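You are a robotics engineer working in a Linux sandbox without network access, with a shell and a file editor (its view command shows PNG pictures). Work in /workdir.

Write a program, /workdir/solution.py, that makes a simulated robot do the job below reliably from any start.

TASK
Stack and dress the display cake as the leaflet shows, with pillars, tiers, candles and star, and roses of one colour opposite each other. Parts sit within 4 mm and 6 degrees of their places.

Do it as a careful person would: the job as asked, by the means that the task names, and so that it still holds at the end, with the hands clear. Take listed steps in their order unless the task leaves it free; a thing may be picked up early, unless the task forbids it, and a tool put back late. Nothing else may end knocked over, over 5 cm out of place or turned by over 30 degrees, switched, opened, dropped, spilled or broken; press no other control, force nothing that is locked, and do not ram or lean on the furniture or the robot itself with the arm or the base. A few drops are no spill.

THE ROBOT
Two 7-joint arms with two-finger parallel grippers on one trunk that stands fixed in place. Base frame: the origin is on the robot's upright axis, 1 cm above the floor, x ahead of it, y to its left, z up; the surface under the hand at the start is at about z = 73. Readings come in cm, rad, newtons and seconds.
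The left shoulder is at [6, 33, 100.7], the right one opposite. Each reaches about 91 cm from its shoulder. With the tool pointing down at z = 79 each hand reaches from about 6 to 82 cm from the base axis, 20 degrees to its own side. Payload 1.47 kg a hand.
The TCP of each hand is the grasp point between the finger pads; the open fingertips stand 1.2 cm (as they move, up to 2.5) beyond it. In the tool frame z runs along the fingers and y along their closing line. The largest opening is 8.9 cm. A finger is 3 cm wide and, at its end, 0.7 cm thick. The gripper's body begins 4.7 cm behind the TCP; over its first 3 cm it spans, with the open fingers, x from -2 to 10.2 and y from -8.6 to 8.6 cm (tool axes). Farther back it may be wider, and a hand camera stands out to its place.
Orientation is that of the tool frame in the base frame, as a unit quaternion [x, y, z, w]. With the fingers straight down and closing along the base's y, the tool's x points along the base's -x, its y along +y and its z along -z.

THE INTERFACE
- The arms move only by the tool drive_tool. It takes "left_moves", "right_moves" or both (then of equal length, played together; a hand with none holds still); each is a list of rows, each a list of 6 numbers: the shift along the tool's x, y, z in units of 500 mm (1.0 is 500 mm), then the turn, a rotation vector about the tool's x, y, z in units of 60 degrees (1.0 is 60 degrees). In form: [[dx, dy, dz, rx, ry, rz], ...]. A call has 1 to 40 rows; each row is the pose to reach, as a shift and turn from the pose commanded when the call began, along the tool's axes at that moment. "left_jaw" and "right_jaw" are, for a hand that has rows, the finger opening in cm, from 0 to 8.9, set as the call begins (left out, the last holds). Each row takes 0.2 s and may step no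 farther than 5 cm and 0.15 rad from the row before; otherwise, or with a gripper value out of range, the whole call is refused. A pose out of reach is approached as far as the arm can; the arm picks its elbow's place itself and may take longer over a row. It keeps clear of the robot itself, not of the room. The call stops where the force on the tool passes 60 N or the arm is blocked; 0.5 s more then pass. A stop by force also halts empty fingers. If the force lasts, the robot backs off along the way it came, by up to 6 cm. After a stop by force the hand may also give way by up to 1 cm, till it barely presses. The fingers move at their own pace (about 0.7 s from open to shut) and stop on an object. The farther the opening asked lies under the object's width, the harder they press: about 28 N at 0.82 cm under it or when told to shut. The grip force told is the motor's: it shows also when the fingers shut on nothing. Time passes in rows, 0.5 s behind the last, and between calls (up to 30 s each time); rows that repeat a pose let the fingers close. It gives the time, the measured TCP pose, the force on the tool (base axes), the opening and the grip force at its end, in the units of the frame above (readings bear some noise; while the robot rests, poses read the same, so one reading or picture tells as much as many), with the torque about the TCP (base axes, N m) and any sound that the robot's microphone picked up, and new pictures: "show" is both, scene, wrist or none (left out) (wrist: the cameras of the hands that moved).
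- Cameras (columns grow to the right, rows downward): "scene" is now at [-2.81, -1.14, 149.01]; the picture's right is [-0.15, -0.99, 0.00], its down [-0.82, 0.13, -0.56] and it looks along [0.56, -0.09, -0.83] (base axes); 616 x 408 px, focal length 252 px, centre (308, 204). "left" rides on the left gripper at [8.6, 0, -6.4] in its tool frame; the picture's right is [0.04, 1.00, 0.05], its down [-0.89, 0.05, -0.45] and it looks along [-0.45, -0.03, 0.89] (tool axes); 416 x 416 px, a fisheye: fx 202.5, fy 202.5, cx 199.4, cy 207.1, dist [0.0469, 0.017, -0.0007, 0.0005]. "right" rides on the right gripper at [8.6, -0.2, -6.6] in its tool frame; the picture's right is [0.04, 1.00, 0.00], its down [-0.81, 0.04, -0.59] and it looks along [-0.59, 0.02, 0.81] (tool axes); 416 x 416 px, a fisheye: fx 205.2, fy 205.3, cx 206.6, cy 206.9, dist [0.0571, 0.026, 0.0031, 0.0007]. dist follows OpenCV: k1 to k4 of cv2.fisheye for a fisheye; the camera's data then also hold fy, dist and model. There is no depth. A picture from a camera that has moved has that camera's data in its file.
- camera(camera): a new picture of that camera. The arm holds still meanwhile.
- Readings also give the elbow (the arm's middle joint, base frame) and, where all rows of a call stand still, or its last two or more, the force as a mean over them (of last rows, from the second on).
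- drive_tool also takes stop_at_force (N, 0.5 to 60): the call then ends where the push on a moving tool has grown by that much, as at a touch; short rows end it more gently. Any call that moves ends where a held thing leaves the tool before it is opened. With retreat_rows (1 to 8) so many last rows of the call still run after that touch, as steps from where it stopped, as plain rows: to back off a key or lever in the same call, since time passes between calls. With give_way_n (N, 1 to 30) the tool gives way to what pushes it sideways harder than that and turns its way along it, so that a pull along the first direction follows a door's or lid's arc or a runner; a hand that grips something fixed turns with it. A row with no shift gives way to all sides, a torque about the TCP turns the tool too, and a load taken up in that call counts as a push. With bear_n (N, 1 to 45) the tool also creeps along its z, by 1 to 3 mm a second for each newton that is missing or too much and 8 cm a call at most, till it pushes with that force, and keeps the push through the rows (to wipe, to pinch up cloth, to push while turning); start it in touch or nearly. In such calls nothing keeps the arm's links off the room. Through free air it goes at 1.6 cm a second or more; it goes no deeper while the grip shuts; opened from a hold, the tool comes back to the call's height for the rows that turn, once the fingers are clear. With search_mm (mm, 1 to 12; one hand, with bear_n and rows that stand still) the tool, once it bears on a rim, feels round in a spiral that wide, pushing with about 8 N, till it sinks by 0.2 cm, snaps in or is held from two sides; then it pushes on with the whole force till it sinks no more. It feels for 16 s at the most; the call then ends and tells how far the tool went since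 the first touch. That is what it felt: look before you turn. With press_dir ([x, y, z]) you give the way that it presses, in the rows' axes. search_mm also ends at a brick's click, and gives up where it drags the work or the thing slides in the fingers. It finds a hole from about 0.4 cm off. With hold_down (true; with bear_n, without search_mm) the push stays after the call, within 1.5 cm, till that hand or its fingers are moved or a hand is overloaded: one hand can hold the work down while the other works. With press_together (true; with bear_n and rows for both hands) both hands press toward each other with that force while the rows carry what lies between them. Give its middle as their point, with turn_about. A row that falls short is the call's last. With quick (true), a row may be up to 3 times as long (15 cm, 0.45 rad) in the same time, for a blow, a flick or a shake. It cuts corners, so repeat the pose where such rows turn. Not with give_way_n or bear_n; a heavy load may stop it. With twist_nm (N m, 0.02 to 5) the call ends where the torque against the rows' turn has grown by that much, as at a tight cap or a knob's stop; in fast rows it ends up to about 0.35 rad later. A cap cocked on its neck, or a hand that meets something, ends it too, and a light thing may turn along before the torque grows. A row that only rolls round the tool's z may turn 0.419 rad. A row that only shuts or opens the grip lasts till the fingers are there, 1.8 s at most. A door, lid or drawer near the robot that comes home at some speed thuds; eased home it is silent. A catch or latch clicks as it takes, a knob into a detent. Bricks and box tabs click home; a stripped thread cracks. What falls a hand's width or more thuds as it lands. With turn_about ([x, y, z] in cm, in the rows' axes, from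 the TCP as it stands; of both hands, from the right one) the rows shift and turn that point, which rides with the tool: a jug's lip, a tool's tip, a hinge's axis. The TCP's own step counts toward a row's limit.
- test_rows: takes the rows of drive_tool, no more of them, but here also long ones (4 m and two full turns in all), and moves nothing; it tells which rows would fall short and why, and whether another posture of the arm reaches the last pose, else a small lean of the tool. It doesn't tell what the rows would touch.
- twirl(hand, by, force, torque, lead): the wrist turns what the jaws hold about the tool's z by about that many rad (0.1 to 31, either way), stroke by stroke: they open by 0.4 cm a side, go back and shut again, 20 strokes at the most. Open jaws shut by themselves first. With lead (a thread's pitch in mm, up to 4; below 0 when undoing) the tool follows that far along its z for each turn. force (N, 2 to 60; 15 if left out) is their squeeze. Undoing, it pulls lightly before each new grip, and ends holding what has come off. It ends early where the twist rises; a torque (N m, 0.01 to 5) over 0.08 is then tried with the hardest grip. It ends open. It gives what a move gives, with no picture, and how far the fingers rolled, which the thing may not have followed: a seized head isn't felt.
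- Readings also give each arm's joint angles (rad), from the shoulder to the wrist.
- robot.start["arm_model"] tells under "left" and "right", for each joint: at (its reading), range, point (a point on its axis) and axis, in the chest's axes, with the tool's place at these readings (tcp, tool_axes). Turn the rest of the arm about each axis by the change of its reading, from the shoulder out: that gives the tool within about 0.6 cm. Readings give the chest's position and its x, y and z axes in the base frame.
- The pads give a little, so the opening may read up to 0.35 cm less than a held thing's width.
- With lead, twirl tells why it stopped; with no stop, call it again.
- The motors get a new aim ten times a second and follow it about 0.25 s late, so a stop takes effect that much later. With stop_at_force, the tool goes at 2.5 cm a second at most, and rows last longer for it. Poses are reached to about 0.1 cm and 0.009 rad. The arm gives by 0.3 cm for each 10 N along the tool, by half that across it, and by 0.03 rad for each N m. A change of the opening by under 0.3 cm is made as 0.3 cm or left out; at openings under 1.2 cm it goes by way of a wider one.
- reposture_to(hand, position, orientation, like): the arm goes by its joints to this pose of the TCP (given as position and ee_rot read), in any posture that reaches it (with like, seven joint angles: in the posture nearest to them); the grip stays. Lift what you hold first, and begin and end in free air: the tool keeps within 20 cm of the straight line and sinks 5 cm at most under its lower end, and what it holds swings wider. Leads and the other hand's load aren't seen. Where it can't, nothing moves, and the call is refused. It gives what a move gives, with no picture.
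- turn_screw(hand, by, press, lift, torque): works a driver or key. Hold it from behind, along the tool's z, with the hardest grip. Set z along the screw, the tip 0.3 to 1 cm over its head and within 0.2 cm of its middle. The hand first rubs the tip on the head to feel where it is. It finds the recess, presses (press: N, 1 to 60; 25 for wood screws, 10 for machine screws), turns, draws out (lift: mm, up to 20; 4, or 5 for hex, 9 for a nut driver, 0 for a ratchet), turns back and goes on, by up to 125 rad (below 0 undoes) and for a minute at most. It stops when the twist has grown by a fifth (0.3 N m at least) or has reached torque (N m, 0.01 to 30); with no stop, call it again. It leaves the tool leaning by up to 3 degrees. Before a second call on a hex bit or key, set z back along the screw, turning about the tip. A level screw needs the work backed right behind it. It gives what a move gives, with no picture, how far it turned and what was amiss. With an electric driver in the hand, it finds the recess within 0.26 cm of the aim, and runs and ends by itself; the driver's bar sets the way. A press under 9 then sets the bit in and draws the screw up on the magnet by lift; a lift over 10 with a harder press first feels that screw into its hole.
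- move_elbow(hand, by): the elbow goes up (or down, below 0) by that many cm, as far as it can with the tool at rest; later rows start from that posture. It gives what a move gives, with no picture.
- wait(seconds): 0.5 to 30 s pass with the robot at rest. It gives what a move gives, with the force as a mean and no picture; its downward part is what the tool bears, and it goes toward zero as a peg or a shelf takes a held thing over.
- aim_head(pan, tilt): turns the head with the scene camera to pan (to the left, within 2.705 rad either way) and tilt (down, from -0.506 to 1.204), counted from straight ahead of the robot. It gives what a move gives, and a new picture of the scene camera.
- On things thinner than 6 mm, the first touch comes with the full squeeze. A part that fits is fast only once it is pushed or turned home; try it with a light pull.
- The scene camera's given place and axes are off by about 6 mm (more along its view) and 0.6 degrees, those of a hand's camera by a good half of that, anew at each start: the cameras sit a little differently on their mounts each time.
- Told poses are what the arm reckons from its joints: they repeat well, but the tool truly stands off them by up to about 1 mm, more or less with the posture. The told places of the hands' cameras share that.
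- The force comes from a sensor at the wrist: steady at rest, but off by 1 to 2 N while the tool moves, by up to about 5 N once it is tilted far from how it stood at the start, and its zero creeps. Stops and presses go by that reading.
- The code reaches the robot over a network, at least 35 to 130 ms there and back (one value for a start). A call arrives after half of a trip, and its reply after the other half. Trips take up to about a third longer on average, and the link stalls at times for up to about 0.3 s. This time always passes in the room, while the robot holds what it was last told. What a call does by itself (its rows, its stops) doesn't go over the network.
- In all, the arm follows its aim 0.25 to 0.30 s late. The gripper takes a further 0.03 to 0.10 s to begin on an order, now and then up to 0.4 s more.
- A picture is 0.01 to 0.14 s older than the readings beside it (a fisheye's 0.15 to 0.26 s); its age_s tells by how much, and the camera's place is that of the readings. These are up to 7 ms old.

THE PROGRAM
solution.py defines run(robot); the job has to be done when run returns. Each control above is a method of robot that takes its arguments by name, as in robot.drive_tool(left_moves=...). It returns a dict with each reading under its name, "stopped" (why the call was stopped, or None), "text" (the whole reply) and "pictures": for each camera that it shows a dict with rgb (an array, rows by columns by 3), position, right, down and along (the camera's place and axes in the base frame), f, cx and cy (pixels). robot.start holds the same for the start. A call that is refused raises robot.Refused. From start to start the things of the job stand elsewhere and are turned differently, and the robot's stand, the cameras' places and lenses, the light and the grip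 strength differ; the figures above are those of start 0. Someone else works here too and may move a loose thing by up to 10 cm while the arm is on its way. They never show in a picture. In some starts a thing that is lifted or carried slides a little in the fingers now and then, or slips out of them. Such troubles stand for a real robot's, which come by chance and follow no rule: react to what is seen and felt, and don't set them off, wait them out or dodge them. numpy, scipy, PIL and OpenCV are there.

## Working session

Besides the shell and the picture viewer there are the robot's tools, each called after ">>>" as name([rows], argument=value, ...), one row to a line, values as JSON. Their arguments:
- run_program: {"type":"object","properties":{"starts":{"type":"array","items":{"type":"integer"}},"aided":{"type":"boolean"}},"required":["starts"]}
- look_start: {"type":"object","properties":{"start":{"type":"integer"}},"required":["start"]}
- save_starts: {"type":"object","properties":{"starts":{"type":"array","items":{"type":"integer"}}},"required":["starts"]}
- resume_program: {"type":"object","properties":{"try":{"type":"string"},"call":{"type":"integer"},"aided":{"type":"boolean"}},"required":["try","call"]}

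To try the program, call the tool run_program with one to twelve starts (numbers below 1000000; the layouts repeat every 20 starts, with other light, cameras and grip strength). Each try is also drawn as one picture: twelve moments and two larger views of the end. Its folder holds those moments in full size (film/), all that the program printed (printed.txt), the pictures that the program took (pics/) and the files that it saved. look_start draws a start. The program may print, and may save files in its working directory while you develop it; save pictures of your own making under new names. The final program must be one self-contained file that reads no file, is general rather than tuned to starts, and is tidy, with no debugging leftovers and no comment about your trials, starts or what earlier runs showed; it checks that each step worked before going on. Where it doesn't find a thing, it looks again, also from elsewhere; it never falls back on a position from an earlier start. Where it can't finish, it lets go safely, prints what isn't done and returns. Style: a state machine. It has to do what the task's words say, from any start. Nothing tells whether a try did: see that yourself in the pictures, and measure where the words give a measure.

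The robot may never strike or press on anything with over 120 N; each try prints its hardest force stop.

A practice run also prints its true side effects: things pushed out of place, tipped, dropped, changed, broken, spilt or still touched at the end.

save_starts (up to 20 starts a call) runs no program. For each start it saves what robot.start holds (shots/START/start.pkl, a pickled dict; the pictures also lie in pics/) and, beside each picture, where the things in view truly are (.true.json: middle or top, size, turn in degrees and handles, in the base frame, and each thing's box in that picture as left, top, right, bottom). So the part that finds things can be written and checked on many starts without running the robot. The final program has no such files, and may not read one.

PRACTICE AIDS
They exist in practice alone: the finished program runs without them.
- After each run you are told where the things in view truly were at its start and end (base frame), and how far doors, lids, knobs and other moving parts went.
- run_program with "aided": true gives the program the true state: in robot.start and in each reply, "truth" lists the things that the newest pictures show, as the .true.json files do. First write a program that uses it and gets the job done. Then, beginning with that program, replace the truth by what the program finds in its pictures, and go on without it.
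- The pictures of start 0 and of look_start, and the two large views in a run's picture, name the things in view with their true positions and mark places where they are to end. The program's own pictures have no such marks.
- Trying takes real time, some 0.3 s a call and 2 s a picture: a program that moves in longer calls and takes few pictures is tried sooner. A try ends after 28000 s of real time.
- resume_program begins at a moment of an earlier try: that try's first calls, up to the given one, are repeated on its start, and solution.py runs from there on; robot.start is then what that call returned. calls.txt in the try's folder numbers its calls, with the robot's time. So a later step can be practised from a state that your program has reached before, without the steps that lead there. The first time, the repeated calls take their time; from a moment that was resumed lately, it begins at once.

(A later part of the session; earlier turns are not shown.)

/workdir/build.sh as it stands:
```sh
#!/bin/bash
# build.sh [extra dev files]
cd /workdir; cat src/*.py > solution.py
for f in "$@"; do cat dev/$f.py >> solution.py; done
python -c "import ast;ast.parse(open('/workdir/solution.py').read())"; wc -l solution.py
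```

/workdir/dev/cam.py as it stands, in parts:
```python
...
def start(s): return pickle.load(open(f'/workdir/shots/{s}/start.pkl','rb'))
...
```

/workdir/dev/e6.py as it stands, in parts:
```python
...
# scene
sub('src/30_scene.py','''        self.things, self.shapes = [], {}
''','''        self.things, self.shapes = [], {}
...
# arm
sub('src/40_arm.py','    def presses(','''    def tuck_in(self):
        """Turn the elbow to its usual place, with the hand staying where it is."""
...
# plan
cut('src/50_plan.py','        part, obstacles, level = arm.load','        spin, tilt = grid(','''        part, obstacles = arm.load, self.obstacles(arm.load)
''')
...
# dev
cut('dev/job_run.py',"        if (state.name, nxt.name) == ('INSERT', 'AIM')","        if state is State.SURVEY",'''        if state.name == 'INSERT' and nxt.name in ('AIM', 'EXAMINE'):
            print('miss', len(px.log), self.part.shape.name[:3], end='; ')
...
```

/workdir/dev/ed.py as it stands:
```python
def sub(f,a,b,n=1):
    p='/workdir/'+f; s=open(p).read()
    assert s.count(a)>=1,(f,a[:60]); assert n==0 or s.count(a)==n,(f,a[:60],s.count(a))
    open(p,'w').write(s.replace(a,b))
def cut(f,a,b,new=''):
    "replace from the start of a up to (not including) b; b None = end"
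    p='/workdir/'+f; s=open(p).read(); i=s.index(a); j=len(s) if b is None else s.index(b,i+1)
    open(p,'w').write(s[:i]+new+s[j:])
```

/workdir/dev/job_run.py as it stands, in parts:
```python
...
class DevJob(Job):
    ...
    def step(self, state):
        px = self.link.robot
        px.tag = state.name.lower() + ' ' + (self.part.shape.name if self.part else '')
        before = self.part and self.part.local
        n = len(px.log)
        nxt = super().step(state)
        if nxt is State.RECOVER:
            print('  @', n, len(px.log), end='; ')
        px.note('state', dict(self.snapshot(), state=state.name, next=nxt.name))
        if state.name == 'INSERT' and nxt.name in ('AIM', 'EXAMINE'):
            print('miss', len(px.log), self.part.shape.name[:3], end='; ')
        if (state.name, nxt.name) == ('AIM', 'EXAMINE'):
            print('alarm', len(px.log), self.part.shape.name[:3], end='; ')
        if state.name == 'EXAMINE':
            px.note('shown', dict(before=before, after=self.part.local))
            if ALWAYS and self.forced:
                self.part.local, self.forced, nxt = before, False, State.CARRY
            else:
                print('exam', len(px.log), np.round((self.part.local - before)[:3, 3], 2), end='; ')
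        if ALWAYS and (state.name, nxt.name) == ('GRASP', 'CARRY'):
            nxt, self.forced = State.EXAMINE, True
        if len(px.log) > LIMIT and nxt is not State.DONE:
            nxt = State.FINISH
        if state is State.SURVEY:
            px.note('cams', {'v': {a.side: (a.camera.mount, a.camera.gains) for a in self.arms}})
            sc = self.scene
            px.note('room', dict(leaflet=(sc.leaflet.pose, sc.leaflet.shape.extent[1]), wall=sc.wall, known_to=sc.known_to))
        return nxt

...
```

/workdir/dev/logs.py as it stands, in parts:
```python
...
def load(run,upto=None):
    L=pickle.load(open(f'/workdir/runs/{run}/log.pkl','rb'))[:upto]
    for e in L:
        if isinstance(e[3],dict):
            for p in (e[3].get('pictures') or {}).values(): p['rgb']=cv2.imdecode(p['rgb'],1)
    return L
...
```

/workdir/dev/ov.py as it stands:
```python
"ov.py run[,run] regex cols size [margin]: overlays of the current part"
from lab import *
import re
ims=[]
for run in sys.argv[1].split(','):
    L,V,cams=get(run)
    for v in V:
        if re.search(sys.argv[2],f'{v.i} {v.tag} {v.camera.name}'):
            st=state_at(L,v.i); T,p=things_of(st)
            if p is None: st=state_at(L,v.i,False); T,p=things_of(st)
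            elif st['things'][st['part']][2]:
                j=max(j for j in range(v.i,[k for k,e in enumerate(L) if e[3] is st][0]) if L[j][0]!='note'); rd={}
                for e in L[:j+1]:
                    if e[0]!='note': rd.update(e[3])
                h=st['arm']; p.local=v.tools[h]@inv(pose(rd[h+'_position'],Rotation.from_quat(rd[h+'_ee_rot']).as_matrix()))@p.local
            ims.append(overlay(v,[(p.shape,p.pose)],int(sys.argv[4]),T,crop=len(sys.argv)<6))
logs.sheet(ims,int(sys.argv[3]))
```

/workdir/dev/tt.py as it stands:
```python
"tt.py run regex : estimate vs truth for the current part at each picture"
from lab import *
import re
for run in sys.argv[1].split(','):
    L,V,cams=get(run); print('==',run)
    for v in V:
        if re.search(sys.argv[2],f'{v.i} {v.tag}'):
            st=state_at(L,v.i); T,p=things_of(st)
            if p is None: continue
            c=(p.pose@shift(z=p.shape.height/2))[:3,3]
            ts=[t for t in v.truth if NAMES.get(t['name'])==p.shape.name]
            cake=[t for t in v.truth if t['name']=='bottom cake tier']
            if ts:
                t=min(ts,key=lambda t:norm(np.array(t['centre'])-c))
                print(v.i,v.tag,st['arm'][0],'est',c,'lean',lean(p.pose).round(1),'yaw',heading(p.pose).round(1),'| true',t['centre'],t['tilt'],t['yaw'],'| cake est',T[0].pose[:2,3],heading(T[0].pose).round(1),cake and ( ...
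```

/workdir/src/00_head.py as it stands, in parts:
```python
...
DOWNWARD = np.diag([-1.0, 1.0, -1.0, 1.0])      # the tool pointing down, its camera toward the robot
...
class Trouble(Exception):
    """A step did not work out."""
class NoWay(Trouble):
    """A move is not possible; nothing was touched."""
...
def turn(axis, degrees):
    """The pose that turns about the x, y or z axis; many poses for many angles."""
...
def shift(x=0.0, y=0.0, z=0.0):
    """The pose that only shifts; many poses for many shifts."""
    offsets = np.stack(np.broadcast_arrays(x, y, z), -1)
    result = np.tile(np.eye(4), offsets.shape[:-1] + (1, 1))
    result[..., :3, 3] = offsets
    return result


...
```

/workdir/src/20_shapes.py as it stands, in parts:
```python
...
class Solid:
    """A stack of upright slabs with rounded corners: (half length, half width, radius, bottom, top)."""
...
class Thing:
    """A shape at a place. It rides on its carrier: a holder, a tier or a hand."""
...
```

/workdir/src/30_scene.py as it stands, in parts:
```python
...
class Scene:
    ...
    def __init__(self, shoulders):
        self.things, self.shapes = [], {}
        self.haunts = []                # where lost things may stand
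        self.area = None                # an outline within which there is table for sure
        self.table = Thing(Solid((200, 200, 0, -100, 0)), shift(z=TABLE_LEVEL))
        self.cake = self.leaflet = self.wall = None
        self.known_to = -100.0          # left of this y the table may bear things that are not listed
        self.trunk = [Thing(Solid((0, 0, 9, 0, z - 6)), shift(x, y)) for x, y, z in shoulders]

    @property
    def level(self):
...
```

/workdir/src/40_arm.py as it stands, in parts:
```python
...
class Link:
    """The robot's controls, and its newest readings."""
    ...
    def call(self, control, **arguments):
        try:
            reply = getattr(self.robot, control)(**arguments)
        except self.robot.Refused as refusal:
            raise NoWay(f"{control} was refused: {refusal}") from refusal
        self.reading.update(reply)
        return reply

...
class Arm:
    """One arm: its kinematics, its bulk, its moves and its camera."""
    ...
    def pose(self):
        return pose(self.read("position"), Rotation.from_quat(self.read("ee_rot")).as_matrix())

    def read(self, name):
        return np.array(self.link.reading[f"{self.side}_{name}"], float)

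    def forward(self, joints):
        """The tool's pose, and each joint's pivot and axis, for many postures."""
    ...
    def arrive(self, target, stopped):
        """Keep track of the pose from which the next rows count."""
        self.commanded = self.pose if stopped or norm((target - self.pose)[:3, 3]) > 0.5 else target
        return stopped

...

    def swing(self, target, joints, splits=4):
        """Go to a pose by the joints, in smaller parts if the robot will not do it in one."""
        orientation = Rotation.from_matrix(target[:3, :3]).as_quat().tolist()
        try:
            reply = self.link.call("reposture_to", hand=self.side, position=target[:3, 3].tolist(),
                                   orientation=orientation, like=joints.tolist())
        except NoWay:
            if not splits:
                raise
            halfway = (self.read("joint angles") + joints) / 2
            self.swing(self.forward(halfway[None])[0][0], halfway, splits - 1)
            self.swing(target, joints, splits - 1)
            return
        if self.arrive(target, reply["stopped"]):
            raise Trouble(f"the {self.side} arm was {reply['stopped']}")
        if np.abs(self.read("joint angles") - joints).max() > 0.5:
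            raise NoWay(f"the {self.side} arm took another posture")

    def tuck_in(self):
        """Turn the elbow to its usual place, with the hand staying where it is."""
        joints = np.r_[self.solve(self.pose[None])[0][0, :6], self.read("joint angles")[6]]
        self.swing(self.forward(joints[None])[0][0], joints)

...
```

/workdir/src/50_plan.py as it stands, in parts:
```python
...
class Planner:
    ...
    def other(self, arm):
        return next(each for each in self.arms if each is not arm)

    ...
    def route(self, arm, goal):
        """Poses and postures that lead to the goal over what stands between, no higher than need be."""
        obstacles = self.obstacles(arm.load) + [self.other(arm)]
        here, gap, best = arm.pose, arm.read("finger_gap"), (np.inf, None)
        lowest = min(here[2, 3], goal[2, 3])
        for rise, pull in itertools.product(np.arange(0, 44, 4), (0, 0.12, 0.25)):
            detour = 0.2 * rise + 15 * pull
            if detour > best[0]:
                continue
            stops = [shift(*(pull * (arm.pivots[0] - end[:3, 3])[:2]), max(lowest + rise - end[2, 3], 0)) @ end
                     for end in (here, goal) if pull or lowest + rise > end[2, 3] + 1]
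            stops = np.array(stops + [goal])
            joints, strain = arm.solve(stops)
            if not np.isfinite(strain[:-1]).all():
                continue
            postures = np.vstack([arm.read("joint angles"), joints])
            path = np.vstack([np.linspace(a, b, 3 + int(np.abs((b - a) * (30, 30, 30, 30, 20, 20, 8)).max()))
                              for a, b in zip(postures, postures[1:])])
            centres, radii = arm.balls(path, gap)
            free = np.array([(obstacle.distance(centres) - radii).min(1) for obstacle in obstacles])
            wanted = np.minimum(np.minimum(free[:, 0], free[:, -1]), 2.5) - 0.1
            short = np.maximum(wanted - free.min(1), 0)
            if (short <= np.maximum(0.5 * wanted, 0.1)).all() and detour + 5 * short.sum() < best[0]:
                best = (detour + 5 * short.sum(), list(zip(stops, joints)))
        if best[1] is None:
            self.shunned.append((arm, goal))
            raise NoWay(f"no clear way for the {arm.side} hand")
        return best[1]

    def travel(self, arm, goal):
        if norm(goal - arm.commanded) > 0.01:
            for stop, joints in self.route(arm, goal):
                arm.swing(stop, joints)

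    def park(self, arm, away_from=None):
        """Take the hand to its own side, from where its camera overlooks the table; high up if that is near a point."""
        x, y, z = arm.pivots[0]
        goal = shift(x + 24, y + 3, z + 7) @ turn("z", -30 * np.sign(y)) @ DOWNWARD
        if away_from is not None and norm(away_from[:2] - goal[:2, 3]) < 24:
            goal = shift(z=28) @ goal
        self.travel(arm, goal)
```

```bash
cd /workdir/dev && cat > t38.py <<'E'
from lab import *
import pickle
L=pickle.load(open(f'/workdir/runs/015_start35/log.pkl','rb'))
for i in (272,273,302,303,338,339,453,454,483,484):
    n,tag,kw,r=L[i]; print(i,tag,kw['hand'],np.array(kw['position']),Rotation.from_quat(kw['orientation']).as_matrix()[:,[0,2]].T.ravel(),np.array(kw['like']),'refused' in r)
E
python t38.py; cat ed.py; python tt.py 016_start28 '^(4[6-9].|5[0-2].) ' | cut -c1-150; python tt.py 016_start35 '^(9.|1[0-4].) ' | cut -c1-150
```

```text
272 search yellow rose left [11.99  0.51 86.88] [ 0.7  -0.57  0.42  0.59  0.13 -0.8 ] [ 1.71 -0.12  0.04  2.54 -0.66  1.11  1.59] False
273 search yellow rose left [11.22  0.35 86.78] [ 0.73 -0.4   0.55  0.63  0.1  -0.77] [ 1.79 -0.11  0.    2.55 -0.72  1.12  1.88] True
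302 search yellow rose right [15.21  2.46 87.96] [ 0.8   0.55  0.24  0.48 -0.34 -0.81] [-0.11 -0.74  1.6   2.29  0.19  1.15  0.74] False
303 search yellow rose right [14.21  2.86 87.53] [ 0.83  0.41  0.38  0.53 -0.34 -0.78] [-0.1  -0.76  1.64  2.28  0.16  1.15  0.99] True
338 close search yellow rose right [15.06 -4.35 87.25] [ 0.74  0.09  0.67  0.67 -0.18 -0.72] [-0.24  0.41  2.03  2.59 -0.97  1.46  2.38] False
339 close search yellow rose right [14.11 -0.8  89.64] [ 0.71 -0.    0.71  0.71  0.   -0.71] [-0.25  0.47  2.11  2.59 -1.11  1.47  2.51] True
453 search yellow rose left [11.89  0.88 86.29] [ 0.7  -0.58  0.42  0.58  0.14 -0.8 ] [ 1.67 -0.11  0.08  2.55 -0.66  1.1   1.6 ] False
454 search yellow rose left [11.1   0.66 86.18] [ 0.73 -0.4   0.55  0.63  0.1  -0.77] [ 1.77 -0.1   0.03  2.56 -0.72  1.11  1.89] True
483 search yellow rose right [13.43 -4.61 83.7 ] [ 0.72  0.61  0.33  0.61 -0.33 -0.72] [-0.19 -0.03  1.92  2.53 -0.6   1.19  1.54] False
484 search yellow rose right [12.31 -3.26 84.21] [ 0.73  0.45  0.52  0.65 -0.23 -0.72] [-0.21  0.02  2.    2.54 -0.7   1.2   1.87] True
def sub(f,a,b,n=1):
    p='/workdir/'+f; s=open(p).read()
    assert s.count(a)>=1,(f,a[:60]); assert n==0 or s.count(a)==n,(f,a[:60],s.count(a))
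    open(p,'w').write(s.replace(a,b))
def cut(f,a,b,new=''):
    "replace from the start of a up to (not including) b; b None = end"
    p='/workdir/'+f; s=open(p).read(); i=s.index(a); j=len(s) if b is None else s.index(b,i+1)
    open(p,'w').write(s[:i]+new+s[j:])
== 016_start28
465 locate middle tier r est [45.47 19.8  78.71] lean 0.0 yaw 17.4 | true [45.5, 19.7, 78.6] 0 -73.0 | cake est [57.01 -8.81] -9.2 ([57.2, -8.9], -100
470 grasp middle tier r est [45.44 19.83 81.31] lean 0.1 yaw 17.6 | true [45.5, 19.7, 78.6] 0 -73.0 | cake est [57.01 -8.81] -9.2 ([57.2, -8.9], -100.
474 grasp middle tier r est [45.44 19.83 81.31] lean 0.1 yaw 17.6 | true [45.5, 19.7, 78.7] 0 -73.0 | cake est [57.01 -8.81] -9.2 ([57.2, -8.9], -100.
488 aim middle tier r est [57.02 -8.87 93.74] lean 0.1 yaw -9.2 | true [56.3, -8.9, 93.5] 14 -82.0 | cake est [57.01 -8.81] -9.2 ([57.2, -8.9], -100.0
501 aim middle tier r est [57.04 -8.82 93.73] lean 0.1 yaw -9.2 | true [58.1, -9.1, 92.9] 15 -113.0 | cake est [57.01 -8.81] -9.2 ([57.2, -8.9], -100.
514 aim middle tier r est [56.99 -8.75 93.69] lean 0.3 yaw -9.4 | true [57.7, -9.0, 92.8] 9 -110.0 | cake est [57.01 -8.81] -9.2 ([57.2, -8.9], -100.0
== 016_start35
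91 grasp red rose r est [ 62.65 -29.74  79.82] lean 0.0 yaw -0.0 | true [62.7, -29.8, 76.6] 0 -14.0 | cake est [ 41.4  -11.63] 6.9 ([41.4, -11.7], -83
95 grasp red rose r est [ 62.65 -29.74  79.82] lean 0.0 yaw -0.0 | true [62.7, -29.8, 76.6] 0 -14.0 | cake est [ 41.4  -11.63] 6.9 ([41.4, -11.7], -83
107 aim red rose r est [ 47.76 -10.9   85.3 ] lean 0.1 yaw 166.9 | true [47.8, -11.1, 85.4] 6 153.0 | cake est [ 41.36 -11.58] 6.9 ([41.4, -11.7], -83
118 aim red rose r est [ 47.67 -10.81  85.33] lean 0.2 yaw 166.8 | true [47.7, -11.0, 85.6] 7 152.0 | cake est [ 41.33 -11.55] 6.9 ([41.4, -11.7], -83
129 aim red rose r est [ 47.64 -10.81  85.32] lean 0.2 yaw 166.7 | true [47.6, -11.0, 85.6] 7 152.0 | cake est [ 41.34 -11.59] 6.8 ([41.4, -11.7], -83
```

```bash
cd /workdir/dev && cat > e7.py <<'E'
from ed import *
cut('src/40_arm.py','    def swing(self','    def tuck_in','''    def reposture(self, target, joints):
        orientation = Rotation.from_matrix(target[:3, :3]).as_quat().tolist()
        reply = self.link.call("reposture_to", hand=self.side, position=target[:3, 3].tolist(),
                               orientation=orientation, like=joints.tolist())
        if self.arrive(target, reply["stopped"]):
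            raise Trouble(f"the {self.side} arm was {reply['stopped']}")
        if np.abs(self.read("joint angles") - joints).max() > 0.5:
            raise Trouble(f"the {self.side} arm took another posture")

    def swing(self, target, joints, splits=4):
        """Go to a pose by the joints; in parts if the way is much bowed, or if the robot will not do it in one."""
        halfway = (self.read("joint angles") + joints) / 2
        midway = self.forward(halfway[None])[0][0]
        if norm((midway - (self.pose + target) / 2)[:3, 3]) < 4 or not splits:
            try:
                return self.reposture(target, joints)
            except NoWay:
                if not splits:
                    raise
        self.swing(midway, halfway, splits - 1)
        return self.swing(target, joints, splits - 1)

''')
cut('src/50_plan.py','        if best[1] is None:',None,'''        if best[1] is None:
            raise NoWay(f"no clear way for the {arm.side} hand")
        return best[1]

    def travel(self, arm, goal):
        try:
            for stop, joints in self.route(arm, goal) if norm(goal - arm.commanded) > 0.01 else []:
                arm.swing(stop, joints)
        except NoWay:
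            self.shunned.append((arm, goal))
            raise

    def park(self, arm, *ways):
        """Take the hand to its own side, from where its camera overlooks the table.

        It goes high up if the other hand is near that place, or is bound for a point that is.
        """
        x, y, z = arm.pivots[0]
        goal = shift(x + 24, y + 3, z + 7) @ turn("z", -30 * np.sign(y)) @ DOWNWARD
        if any(norm(point[:2] - goal[:2, 3]) < 24 for point in (*ways, self.other(arm).pose[:3, 3])):
            goal = shift(z=28) @ goal
        self.travel(arm, goal)


''')
sub('src/30_scene.py','''        self.trunk = [Thing(Solid((0, 0, 9, 0, z - 6)), shift(x, y)) for x, y, z in shoulders]
''','''        self.trunk = [Thing(Solid((0, 0, 9, 0, z - 6)), shift(x, y)) for x, y, z in shoulders]
        self.trunk.append(Thing(Solid((0, 0, 8, 0, 150)), shift(-8)))
''')
sub('dev/job_run.py',"        if state.name == 'EXAMINE':\n","        if (state.name, nxt.name) == ('EXAMINE', 'RECOVER'):\n            self.forced = False\n        elif state.name == 'EXAMINE':\n")
E
python e7.py; cd ..; ./build.sh harness job_run; python - <<'E'
import pickle,glob,numpy as np
for p in sorted(glob.glob('/workdir/shots/*/start.pkl')):
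    s=pickle.load(open(p,'rb')); print(p.split('/')[-2],np.round(s['left_position']),np.round(s['right_position']),end=' | ')
E
```

```text
1991 solution.py
0 [ 38.  10. 107.] [ 47. -25. 102.] | 1 [ 38.  10. 108.] [ 43. -17. 106.] | 10 [ 36.  15. 109.] [ 36. -16. 111.] | 11 [ 37.  14. 109.] [ 42. -19. 106.] | 12 [ 43.  17. 107.] [ 40. -24. 110.] | 13 [ 42.  20. 104.] [ 41. -21. 103.] | 14 [ 37.  13. 110.] [ 44. -13. 104.] | 15 [ 46.   2. 111.] [ 45. -39. 110.] | 16 [ 38.  11. 111.] [ 42. -21. 107.] | 17 [ 51.   3. 106.] [ 45. -39. 106.] | 18 [ 45.  11. 100.] [ 44. -31. 102.] | 19 [ 44.  13. 106.] [ 40. -24. 110.] | 2 [ 36.  16. 111.] [ 42. -20. 109.] | 3 [ 38.   7. 106.] [ 32. -22. 102.] | 4 [ 45.  10. 104.] [ 41. -21. 104.] | 5 [ 44.  13. 105.] [ 42. -19. 102.] | 6 [ 43.  18. 106.] [ 37. -14. 109.] | 7 [ 38.   8. 109.] [ 33. -21. 102.] | 8 [ 37.  11. 108.] [ 41. -21. 108.] | 9 [ 39.  56. 110.] [ 41. -22. 103.] | 
```

>>> run_program(starts=[28,35], aided=true)

```text
start 28: the program ran to its end; ended at 1998 s after 1107 calls; force stops 0; side effects: none; picture: runs/018_start28/film.png
truly, at the start (base frame, cm): bottom cake tier middle [57.2, -8.9, 78.0], turned -100.0 degrees; cake pillar middle [59.5, 17.9, 79.7], turned 5.0 degrees; cake pillar middle [65.2, 20.8, 79.7], turned 179.0 degrees; cake pillar middle [62.4, 12.2, 79.7], turned 22.0 degrees; cake pillar middle [68.1, 15.1, 79.7], turned 126.0 degrees; red sugar rose middle [67.9, -24.1, 76.0], turned -52.0 degrees; yellow sugar rose middle [42.9, 5.5, 76.0], turned -9.0 degrees; red sugar rose middle [47.5, -41.6, 76.0], turned -113.0 degrees; yellow sugar rose middle [43.1, -13.0, 76.0], turned -20.0 degrees; middle cake tier middle [45.5, 19.7, 78.6], turned -73.0 degrees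; top cake tier middle [38.4, -23.3, 76.5], turned -162.0 degrees; cake candle middle [53.0, -24.4, 79.4], turned 20.0 degrees; cake candle middle [53.0, -29.7, 79.4], turned 133.0 degrees; cake candle middle [59.3, -24.3, 79.4], turned 91.0 degrees; cake candle middle [59.5, -35.0, 79.4], turned -79.0 degrees; star topper middle [59.4, -29.6, 79.4], turned -14.0 degrees
truly, at the end (base frame, cm): bottom cake tier middle [57.2, -8.9, 78.0], turned -100.0 degrees; cake pillar middle [59.7, -12.7, 82.9], turned -17.0 degrees; cake pillar middle [53.4, -11.6, 82.9], turned -61.0 degrees; cake pillar middle [54.5, -5.3, 82.9], turned 100.0 degrees; yellow sugar rose middle [58.4, -2.1, 82.0], turned -106.0 degrees; red sugar rose middle [50.2, -7.7, 82.0], turned -50.0 degrees; yellow sugar rose middle [55.9, -15.9, 82.0], turned -26.0 degrees; middle cake tier middle [56.9, -8.7, 91.0], turned -50.0 degrees; top cake tier middle [56.9, -8.7, 95.2], turned -87.0 degrees; cake candle middle [53.0, -24.4, 79.4], turned 20.0 degrees; cake candle middle [53.0, -29.7, 79.4], turned 133.0 degrees; cake candle middle [59.3, -24.3, 79.4], turned 91.0 degrees; cake candle middle [46.1, 9.9, 74.7], turned -89.0 degrees; star topper middle [59.4, -29.6, 79.4], turned -14.0 degrees; pick holder middle [52.9, -29.8, 75.5], turned -89.0 degrees; candy stick middle [55.4, 39.8, 77.0], turned 101.0 degrees
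examine: the left arm took another posture
  @ 108 114; examine: the left arm took another posture
  @ 221 228; examine: the left arm took another posture
  @ 268 274; examine: the left arm took another posture
  @ 605 612; alarm 627 mid; examine: the left arm took another posture
  @ 627 633; settle 671 middle tier True; examine: the left arm took another posture
  @ 706 712; examine: the left arm took another posture
  @ 769 775; miss 791 can; miss 799 can; miss 808 can; examine: the left arm took another posture
  @ 808 814; miss 830 can; miss 838 can; miss 847 can; miss 855 can; miss 863 can; miss 872 can; miss 880 can; miss 889 can; miss 897 can; miss 905 can; examine: the left arm took another posture
  @ 905 912; miss 928 can; miss 936 can; miss 945 can; miss 953 can; miss 961 can; miss 969 can; miss 977 can; miss 986 can; miss 994 can; miss 1003 can; examine: the left arm took another posture
  @ 1003 1010; set_down: the candle had to be set down
  @ 1012 1026; examine: the right arm was stopped (right hand): the arm was blocked; the commanded pose is now the measured one
  @ 1119 1126; alarm 1142 can; examine: the right arm was stopped (right hand): the arm was blocked (upper arm on something outside); the commanded pose is now the measured one
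  @ 1142 1150; set_down: the candle had to be set down
  @ 1152 1164; examine: the right arm was stopped (right hand): the arm was blocked (upper arm on something outside); the commanded pose is now the measured one
  @ 1267 1274; alarm 1289 can; examine: the right arm was stopped (right hand): the arm was blocked; the commanded pose is now the measured one
exam 1298 [0. 0. 0.]; Not done: candle, candle, candle, candle, star

start 35: the program ran to its end; ended at 1616 s after 867 calls; force stops 0; side effects: none; picture: runs/018_start35/film.png
truly, at the start (base frame, cm): bottom cake tier middle [41.4, -11.7, 78.4], turned -83.0 degrees; cake pillar middle [47.9, 12.7, 79.8], turned 74.0 degrees; cake pillar middle [52.6, 9.4, 79.8], turned 129.0 degrees; cake pillar middle [44.6, 7.9, 79.8], turned 113.0 degrees; cake pillar middle [49.4, 4.6, 79.8], turned 179.0 degrees; red sugar rose middle [23.9, -26.2, 76.6], turned -123.0 degrees; yellow sugar rose middle [57.4, -30.4, 76.6], turned 120.0 degrees; red sugar rose middle [62.7, -29.8, 76.6], turned -14.0 degrees; yellow sugar rose middle [43.0, -45.9, 76.6], turned 92.0 degrees; middle cake tier middle [32.2, 12.3, 78.9], turned -89.0 degrees; top cake tier middle [25.8, -15.1, 77.0], turned 76.0 degrees; cake candle middle [44.5, -28.7, 79.6], turned -60.0 degrees; cake candle middle [44.3, -33.5, 79.6], turned 169.0 degrees; cake candle middle [50.3, -28.9, 79.6], turned 16.0 degrees; cake candle middle [49.9, -38.5, 79.6], turned -7.0 degrees; star topper middle [50.1, -33.7, 79.7], turned -20.0 degrees
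truly, at the end (base frame, cm): bottom cake tier middle [41.4, -11.7, 78.4], turned -83.0 degrees; cake pillar middle [47.9, 12.7, 79.8], turned 74.0 degrees; cake pillar middle [52.6, 9.4, 79.8], turned 129.0 degrees; cake pillar middle [44.6, 7.9, 79.8], turned 113.0 degrees; cake pillar middle [49.4, 4.6, 79.8], turned 179.0 degrees; red sugar rose middle [47.7, -10.9, 82.0], turned -94.0 degrees; yellow sugar rose middle [43.1, -18.6, 83.0], turned -55.0 degrees; red sugar rose middle [55.3, -21.2, 75.7], turned -68.0 degrees; yellow sugar rose middle [28.8, -26.5, 75.9], turned 40.0 degrees; middle cake tier middle [32.2, 12.3, 78.9], turned -89.0 degrees; top cake tier middle [25.8, -15.1, 77.0], turned 76.0 degrees; cake candle middle [44.5, -28.7, 79.6], turned -60.0 degrees; cake candle middle [44.3, -33.5, 79.6], turned 169.0 degrees; cake candle middle [50.3, -28.9, 79.6], turned 16.0 degrees; cake candle middle [49.9, -38.5, 79.6], turned -7.0 degrees; star topper middle [50.1, -33.7, 79.7], turned -20.0 degrees
locate: the red rose is no longer where it was
  @ 95 100; grasp: the red rose is no longer where it was
  @ 172 176; set_down: the red rose had to be set down
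  @ 271 278; grasp: the red rose is no longer where it was
  @ 350 354; locate: the red rose is no longer where it was
  @ 418 424; examine: the right arm was stopped (right hand): the arm was blocked (forearm on something outside); the commanded pose is now the measured one
  @ 509 515; examine: the left arm took another posture
  @ 555 561; alarm 571 yel; examine: the left arm took another posture
  @ 571 576; alarm 586 yel; examine: the left arm took another posture
  @ 586 591; settle 626 yellow rose False; verify: the yellow rose has not gone home
  @ 610 626; examine: the left arm took another posture
  @ 703 709; miss 724 yel; examine: the left arm took another posture
  @ 724 729; set_down: the yellow rose had to be set down
  @ 731 739; grasp: the yellow rose is no longer where it was
  @ 809 813; settle 882 yellow rose False; locate: the yellow rose is no longer where it was
  @ 884 893; grasp: the yellow rose is no longer where it was
Not done: yellow rose, red rose, yellow rose, pillar, pillar, pillar, pillar, middle tier, top tier, candle, candle, candle, candle, star
```

```bash
cd /workdir/dev && cat > t39.py <<'E'
from lab import *
import pickle
for spec in sys.argv[1:]:
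    run,a,b=spec.split(':'); L=pickle.load(open(f'/workdir/runs/{run}/log.pkl','rb')); print(run)
    for i in range(int(a),int(b)):
        n,tag,kw,r=L[i]
        if n=='reposture_to':
            h=kw['hand']; print(i,tag[:8],h[0],np.array(kw['position']).round(1),'like',np.array(kw['like']),'got',*((np.array(r[h+'_joint angles']),np.array(r[h+'_elbow']).round(),(r['stopped'] or '')[:10]) if 'refused' not in r else [r['refused'][:40]]))
E
python t39.py 018_start28:108:114 018_start28:1119:1126 018_start28:150:165 018_start35:509:515 018_start35:555:561; python ov.py 018_start28 examine 9 170 | tail -3
```

```text
018_start28
108 examine  r [ 59.5 -22.1 102.7] like [-0.06  0.22  0.25  1.61  0.05  1.3  -1.77] got [-0.05  0.23  0.24  1.6   0.05  1.3  -1.77] [ 18. -32. 128.] 
109 examine  r [ 44.  -20.  116.1] like [-0.25 -0.24  0.48  1.7   0.11  1.65 -2.65] got [-0.21 -0.24  0.45  1.7   0.1   1.66 -2.64] [  4. -30. 130.] 
110 examine  l [ 48.8  33.2 107.7] like [ 0.06 -0.5  -0.01  2.36 -0.19  0.86  1.94] got [ 0.03 -0.5   0.02  2.35 -0.17  0.87  1.93] [ -3.  33. 129.] 
111 examine  l [ 60.3  18.7 107.8] like [ 0.25 -0.19 -0.02  2.33 -0.38  0.16  1.4 ] got [ 0.2  -0.19  0.04  2.33 -0.35  0.15  1.38] [  6.  33. 131.] 
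112 examine  l [ 57.7  -0.9 106.6] like [ 0.42  0.13 -0.    2.29 -0.55 -0.55  0.84] got [ 0.35  0.12  0.08  2.3  -0.53 -0.54  0.82] [ 14.  30. 129.] 
113 examine  l [ 42.2 -13.2 104.5] like [ 0.64  0.44 -0.04  2.26 -0.76 -1.25  0.31] got [ 2.61 -1.42 -1.52  2.48  0.02 -0.64 -1.42] [ 34.  43. 105.] 
018_start28
1119 examine  l [48.4  8.3 97.8] like [ 0.54  0.07  0.    1.93 -0.04  1.15 -0.47] got [ 0.46  0.07  0.09  1.93 -0.04  1.15 -0.46] [ 12.  30. 130.] 
1120 examine  l [ 44.   13.  116.1] like [ 0.48 -0.12 -0.    1.61 -0.    1.65 -2.66] got [ 0.43 -0.12  0.05  1.61  0.    1.65 -2.66] [  8.  32. 130.] 
1121 examine  r [ 27.1 -30.4 108.5] like [-0.25 -0.93  0.2   2.4   0.16  1.67  2.5 ] got [-0.26 -0.94  0.2   2.4   0.17  1.67  2.49] [-14. -27. 122.] 
1122 examine  r [ 42.8 -31.1 105.8] like [-0.26 -0.72  0.36  2.5   0.    0.94  1.92] got [-0.26 -0.72  0.36  2.5   0.    0.94  1.93] [ -9. -27. 126.] 
1123 examine  r [ 52.2 -21.9 104.3] like [-0.26 -0.51  0.52  2.61 -0.16  0.2   1.36] got [-0.26 -0.51  0.53  2.61 -0.16  0.21  1.36] [ -3. -28. 128.] 
1124 examine  r [ 49.7  -6.9 104. ] like [-0.25 -0.29  0.68  2.71 -0.32 -0.53  0.79] got [-0.24 -0.29  0.68  2.72 -0.3  -0.53  0.77] [  2. -29. 130.] 
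1125 examine  r [ 36.4   2.1 108.5] like [-0.25 -0.08  0.84  2.82 -0.49 -1.27  0.22] got [-0.66  1.09  1.79  2.82  0.21 -1.07 -1.2 ] [ 29. -44. 115.] stopped (r
018_start28
156 examine  l [47.2  7.2 98.3] like [ 0.54  0.05  0.02  1.94 -0.01  1.16 -2.31] got [ 0.52  0.04  0.05  1.94 -0.01  1.16 -2.31] [ 12.  30. 130.] 
157 examine  l [ 44.   13.  116.1] like [ 0.48 -0.12 -0.    1.61 -0.    1.65 -2.66] got [ 0.47 -0.12  0.01  1.61  0.    1.65 -2.66] [  8.  32. 130.] 
158 examine  r [ 45.5 -27.7 101.7] like [-0.27 -0.53  0.43  2.45  0.05  0.89  1.82] got [-0.27 -0.53  0.43  2.44  0.05  0.9   1.82] [ -4. -28. 128.] 
159 examine  r [ 53.6 -16.   96.5] like [-0.26 -0.21  0.62  2.51 -0.08  0.19  1.13] got [-0.26 -0.21  0.62  2.51 -0.09  0.19  1.14] [  5. -30. 130.] 
160 examine  r [50.4 -0.6 96.3] like [-0.26  0.1   0.81  2.58 -0.21 -0.51  0.45] got [-0.18  0.09  0.73  2.58 -0.24 -0.51  0.48] [ 13. -31. 130.] 
161 examine  r [ 40.5   6.9 104.5] like [-0.25  0.42  1.    2.64 -0.34 -1.21 -0.25] got [-0.23  0.4   0.98  2.64 -0.34 -1.21 -0.22] [ 21. -32. 126.] 
164 examine  l [ 44.   13.  116.1] like [ 0.48 -0.12 -0.    1.61 -0.    1.65 -1.61] got [ 0.41 -0.12  0.07  1.61  0.01  1.65 -1.62] [  7.  32. 130.] 
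018_start35
509 examine  l [ 41.6  -9.8 101.1] like [ 0.87  0.27  0.02  1.57 -0.01  1.3  -2.51] got [ 0.83  0.28  0.06  1.56 -0.03  1.31 -2.51] [ 15.  23. 127.] 
510 examine  l [ 44.   13.  116.8] like [ 0.48 -0.11 -0.    1.58 -0.    1.67 -2.66] got [ 0.58 -0.11 -0.09  1.59 -0.01  1.67 -2.65] [  8.  32. 130.] 
511 examine  r [ 54.8 -24.7 125.1] like [-0.27 -0.09  0.43  1.41 -0.02  1.48  1.93] got [-0.14 -0.08  0.32  1.4  -0.04  1.49  1.94] [  9. -32. 130.] 
512 examine  r [ 65.7 -12.2 112.3] like [-0.26  0.07  0.62  1.82 -0.13  0.59  1.22] got [-0.04  0.06  0.39  1.82 -0.11  0.59  1.21] [ 13. -31. 130.] 
513 examine  r [ 59.3   2.3 103. ] like [-0.14  0.22  0.7   2.23 -0.22 -0.3   0.5 ] got [-0.13  0.22  0.67  2.23 -0.23 -0.31  0.52] [ 17. -31. 128.] 
514 examine  r [ 40.5   6.9 105.2] like [-0.25  0.38  1.    2.64 -0.34 -1.2  -0.2 ] got [ 1.2  -0.58 -0.46  2.6  -0.15 -0.36 -0.5 ] [  4. -45. 128.] stopped (r
018_start35
555 examine  r [ 55.2 -25.7 100.6] like [-0.18  0.06  0.33  1.86  0.01  1.21 -1.4 ] got [-0.15  0.06  0.3   1.86  0.01  1.21 -1.4 ] [ 13. -32. 130.] 
556 examine  r [ 44.  -20.  116.8] like [-0.25 -0.24  0.48  1.68  0.11  1.67 -2.65] got [-0.2  -0.23  0.43  1.67  0.1   1.68 -2.64] [  4. -30. 130.] 
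557 examine  l [ 48.8  33.4 107.8] like [ 0.06 -0.5  -0.01  2.35 -0.19  0.87  1.95] got [ 0.03 -0.5   0.01  2.35 -0.17  0.86  1.93] [ -4.  33. 129.] 
558 examine  l [ 60.3  18.9 108.1] like [ 0.25 -0.2  -0.02  2.32 -0.38  0.16  1.4 ] got [ 0.21 -0.2   0.03  2.32 -0.34  0.17  1.37] [  6.  33. 131.] 
559 examine  l [ 57.8  -0.7 107.2] like [ 0.42  0.11 -0.01  2.29 -0.55 -0.54  0.85] got [ 0.36  0.11  0.06  2.29 -0.54 -0.53  0.83] [ 14.  30. 129.] 
560 examine  l [ 42.2 -13.2 105.2] like [ 0.64  0.42 -0.05  2.27 -0.76 -1.24  0.32] got [ 2.6  -1.42 -1.5   2.47  0.04 -0.63 -1.44] [ 33.  43. 106.] 
```

View /workdir/pics/m.png

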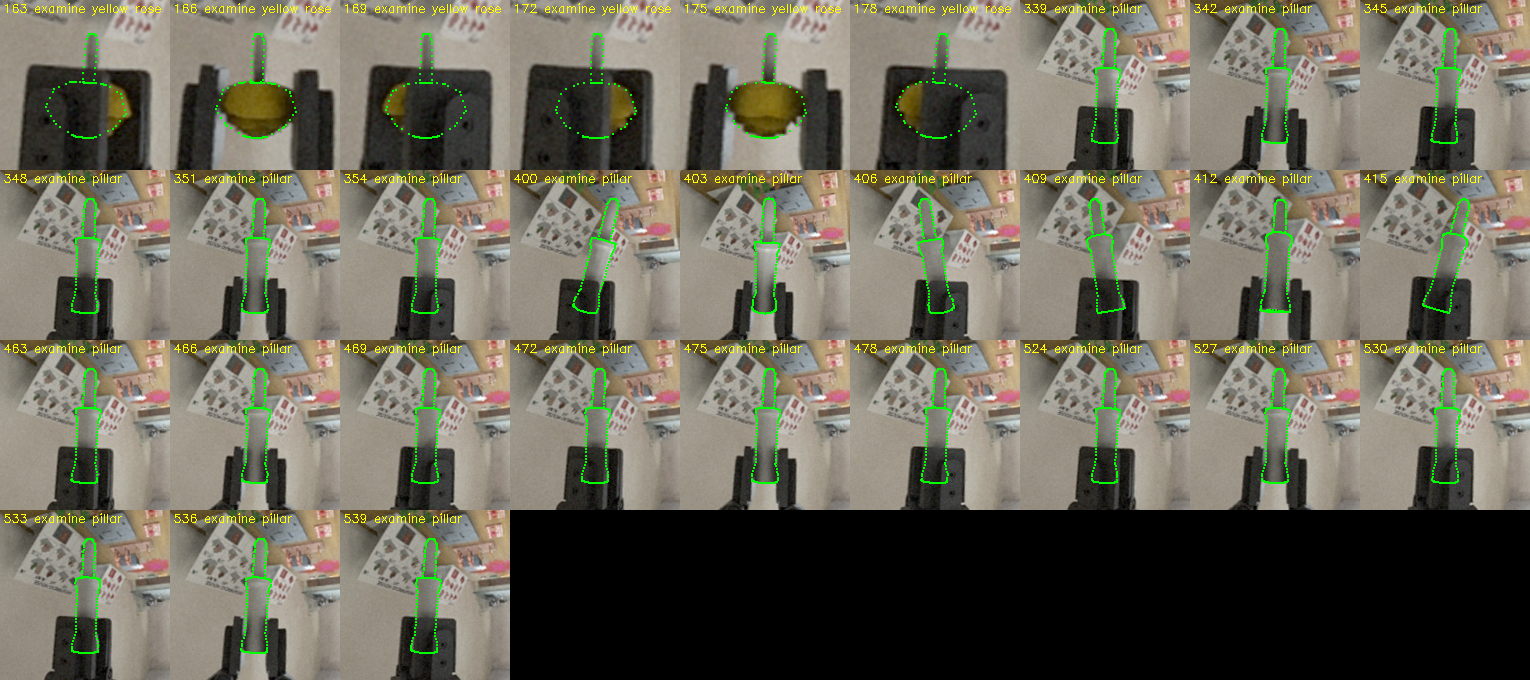

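```bash
cd /workdir/dev && cat > x_wrist.py <<'E'


def run(robot):
    link = Link(robot)
    A = dict(l=Arm(link, "left"), r=Arm(link, "right"))
    def go(h, j):
        arm = A[h]
        j = np.array(j, float)
        T = arm.forward(j[None])[0][0]
        try:
            r = link.call("reposture_to", hand=arm.side, position=T[:3, 3].tolist(), orientation=Rotation.from_matrix(T[:3, :3]).as_quat().tolist(), like=j.tolist())
        except NoWay:
            return 'R'
        e = np.abs(arm.read("joint angles") - j).max()
        return '.' if e < 0.08 else '~' if e < 0.5 else 'X'
    park = np.array([-0.12, -0.81, 0, 2.38, 0, 1.57, 2.49])
    goal = np.array([0.64, 0.44, -0.04, 2.26, -0.76, -1.25, 0.31])
    for name, hold in (('parked', [-0.25, -0.84, 0.22, 2.38, 0.17, 1.59, 2.52]), ('near', [-0.25, -0.24, 0.48, 1.7, 0.11, 1.65, -2.65]),
                       ('high', [-0.25, -0.3, 0.22, 1.2, 0.1, 2.2, 2.52])):
        go('l', park); go('r', hold)
        for n in (4, 16):
            go('l', park); row = ''
            for j in np.linspace(park, goal, n + 1)[1:]:
                row += go('l', j)
                if row[-1] in 'XR':
                    break
            print(name, n, row)
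E
cd .. && cat src/00_head.py src/10_camera.py src/20_shapes.py src/40_arm.py dev/x_wrist.py > solution.py
```

```text
(no output)
```

>>> run_program(starts=[28], aided=true)

```text
start 28: the program ran to its end; ended at 133 s after 72 calls; force stops 0; side effects: none; picture: runs/019_start28/film.png
truly, at the start (base frame, cm): bottom cake tier middle [57.2, -8.9, 78.0], turned -100.0 degrees; cake pillar middle [59.5, 17.9, 79.7], turned 5.0 degrees; cake pillar middle [65.2, 20.8, 79.7], turned 179.0 degrees; cake pillar middle [62.4, 12.2, 79.7], turned 22.0 degrees; cake pillar middle [68.1, 15.1, 79.7], turned 126.0 degrees; red sugar rose middle [67.9, -24.1, 76.0], turned -52.0 degrees; yellow sugar rose middle [42.9, 5.5, 76.0], turned -9.0 degrees; red sugar rose middle [47.5, -41.6, 76.0], turned -113.0 degrees; yellow sugar rose middle [43.1, -13.0, 76.0], turned -20.0 degrees; middle cake tier middle [45.5, 19.7, 78.6], turned -73.0 degrees; top cake tier middle [38.4, -23.3, 76.5], turned -162.0 degrees; cake candle middle [53.0, -24.4, 79.4], turned 20.0 degrees; cake candle middle [53.0, -29.7, 79.4], turned 133.0 degrees; cake candle middle [59.3, -24.3, 79.4], turned 91.0 degrees; cake candle middle [59.5, -35.0, 79.4], turned -79.0 degrees; star topper middle [59.4, -29.6, 79.4], turned -14.0 degrees
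truly, at the end (base frame, cm): bottom cake tier middle [57.2, -8.9, 78.0], turned -100.0 degrees; cake pillar middle [59.5, 17.9, 79.7], turned 5.0 degrees; cake pillar middle [65.2, 20.8, 79.7], turned 179.0 degrees; cake pillar middle [62.4, 12.2, 79.7], turned 22.0 degrees; cake pillar middle [68.1, 15.1, 79.7], turned 126.0 degrees; red sugar rose middle [67.9, -24.1, 76.0], turned -52.0 degrees; yellow sugar rose middle [42.9, 5.5, 76.0], turned -9.0 degrees; red sugar rose middle [47.5, -41.6, 76.0], turned -113.0 degrees; yellow sugar rose middle [43.1, -13.0, 76.0], turned -20.0 degrees; middle cake tier middle [45.5, 19.7, 78.6], turned -73.0 degrees; top cake tier middle [38.4, -23.3, 76.5], turned -162.0 degrees; cake candle middle [53.0, -24.4, 79.4], turned 20.0 degrees; cake candle middle [53.0, -29.7, 79.4], turned 133.0 degrees; cake candle middle [59.3, -24.3, 79.4], turned 91.0 degrees; cake candle middle [59.5, -35.0, 79.4], turned -79.0 degrees; star topper middle [59.4, -29.6, 79.4], turned -14.0 degrees
parked 4 ..~X
parked 16 ................
near 4 ..~X
near 16 ...........~~...
high 4 ..~X
high 16 ...........~~...
```

```bash
cd /workdir/dev && cat > e8.py <<'E'
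from ed import *
cut('src/40_arm.py','    def reposture(self','    def tuck_in','''    def hop(self, target, joints, splits=3):
        """Go to a near pose by the joints, in halves if the robot will not do it in one."""
        orientation = Rotation.from_matrix(target[:3, :3]).as_quat().tolist()
        try:
            reply = self.link.call("reposture_to", hand=self.side, position=target[:3, 3].tolist(),
                                   orientation=orientation, like=joints.tolist())
        except NoWay:
            if not splits:
                raise
            halfway = (self.read("joint angles") + joints) / 2
            self.hop(self.forward(halfway[None])[0][0], halfway, splits - 1)
            self.hop(target, joints, splits - 1)
            return
        if self.arrive(target, reply["stopped"]):
            raise Trouble(f"the {self.side} arm was {reply['stopped']}")
        if np.abs(self.read("joint angles") - joints).max() > 0.5:
            raise Trouble(f"the {self.side} arm took another posture")

    def swing(self, target, joints):
        """Go to a pose by the joints, in hops so short that the robot keeps to the posture."""
        start = self.read("joint angles")
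        strides = 0.18 if min(start[5], joints[5]) < 0.3 else np.array([0.8] * 6 + [3.2])
        postures = np.linspace(start, joints, 2 + int(np.abs((joints - start) / strides).max()))[1:]
        for stop, posture in zip([*self.forward(postures)[0][:-1], target], postures):
            self.hop(stop, posture)

''')
E
python e8.py; cd ..; ./build.sh harness job_run; cd dev; python tt.py 018_start35 'locate|grasp' | cut -c1-125; python ov.py 018_start35 'locate|grasp' 8 190
```

```text
1995 solution.py
== 018_start35
170 locate red rose r est [ 60.26 -35.52  76.57] lean 0.0 yaw 0.0 | true [60.9, -36.6, 76.6] 180 75.0 | cake est [ 41.42 -11.
259 locate red rose r est [ 60.89 -36.56  76.56] lean 178.9 yaw 53.4 | true [60.9, -36.6, 76.6] 180 75.0 | cake est [ 41.43 -
264 grasp red rose r est [ 60.89 -36.4   79.77] lean 178.9 yaw 53.5 | true [60.9, -36.6, 76.6] 180 75.0 | cake est [ 41.43 -1
268 grasp red rose r est [ 60.89 -36.4   79.77] lean 178.9 yaw 53.5 | true [60.9, -36.6, 76.6] 180 75.0 | cake est [ 41.43 -1
348 locate red rose r est [ 54.1  -20.54  76.57] lean 0.0 yaw 0.0 | true [55.3, -21.2, 75.7] 62 -68.0 | cake est [ 41.43 -11.
497 locate red rose l est [ 23.98 -26.23  76.57] lean 0.0 yaw 0.0 | true [23.9, -26.2, 76.6] 0 -123.0 | cake est [ 41.44 -11.
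502 grasp red rose l est [ 23.93 -26.14  79.84] lean 0.1 yaw 0.0 | true [23.9, -26.2, 76.6] 0 -123.0 | cake est [ 41.44 -11.6
506 grasp red rose l est [ 23.93 -26.14  79.84] lean 0.1 yaw 0.0 | true [23.9, -26.2, 76.6] 0 -123.0 | cake est [ 41.44 -11.6
543 locate yellow rose r est [ 57.32 -30.3   76.57] lean 0.0 yaw 0.0 | true [57.4, -30.4, 76.6] 0 120.0 | cake est [ 41.45 -1
548 grasp yellow rose r est [ 57.47 -30.31  79.8 ] lean 0.0 yaw 0.0 | true [57.4, -30.4, 76.6] 0 120.0 | cake est [ 41.45 -11
552 grasp yellow rose r est [ 57.47 -30.31  79.8 ] lean 0.0 yaw 0.0 | true [57.4, -30.4, 76.6] 0 120.0 | cake est [ 41.45 -11
691 locate yellow rose r est [ 42.97 -45.84  76.57] lean 0.0 yaw 0.0 | true [43.0, -45.9, 76.6] 0 92.0 | cake est [ 41.41 -11
696 grasp yellow rose r est [ 43.02 -45.75  79.85] lean 0.0 yaw -0.0 | true [43.0, -45.9, 76.6] 0 92.0 | cake est [ 41.41 -11
700 grasp yellow rose r est [ 43.02 -45.75  79.85] lean 0.0 yaw -0.0 | true [43.1, -45.9, 76.6] 0 92.0 | cake est [ 41.41 -11
807 locate yellow rose l est [ 28.36 -26.63  76.57] lean 0.0 yaw 0.0 | true [28.8, -26.5, 75.9] 80 40.0 | cake est [ 41.4  -1
951 locate yellow rose r est [ 28.21 -26.84  76.57] lean 0.0 yaw 0.0 | true [28.8, -26.5, 75.9] 80 40.0 | cake est [ 41.39 -1
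```

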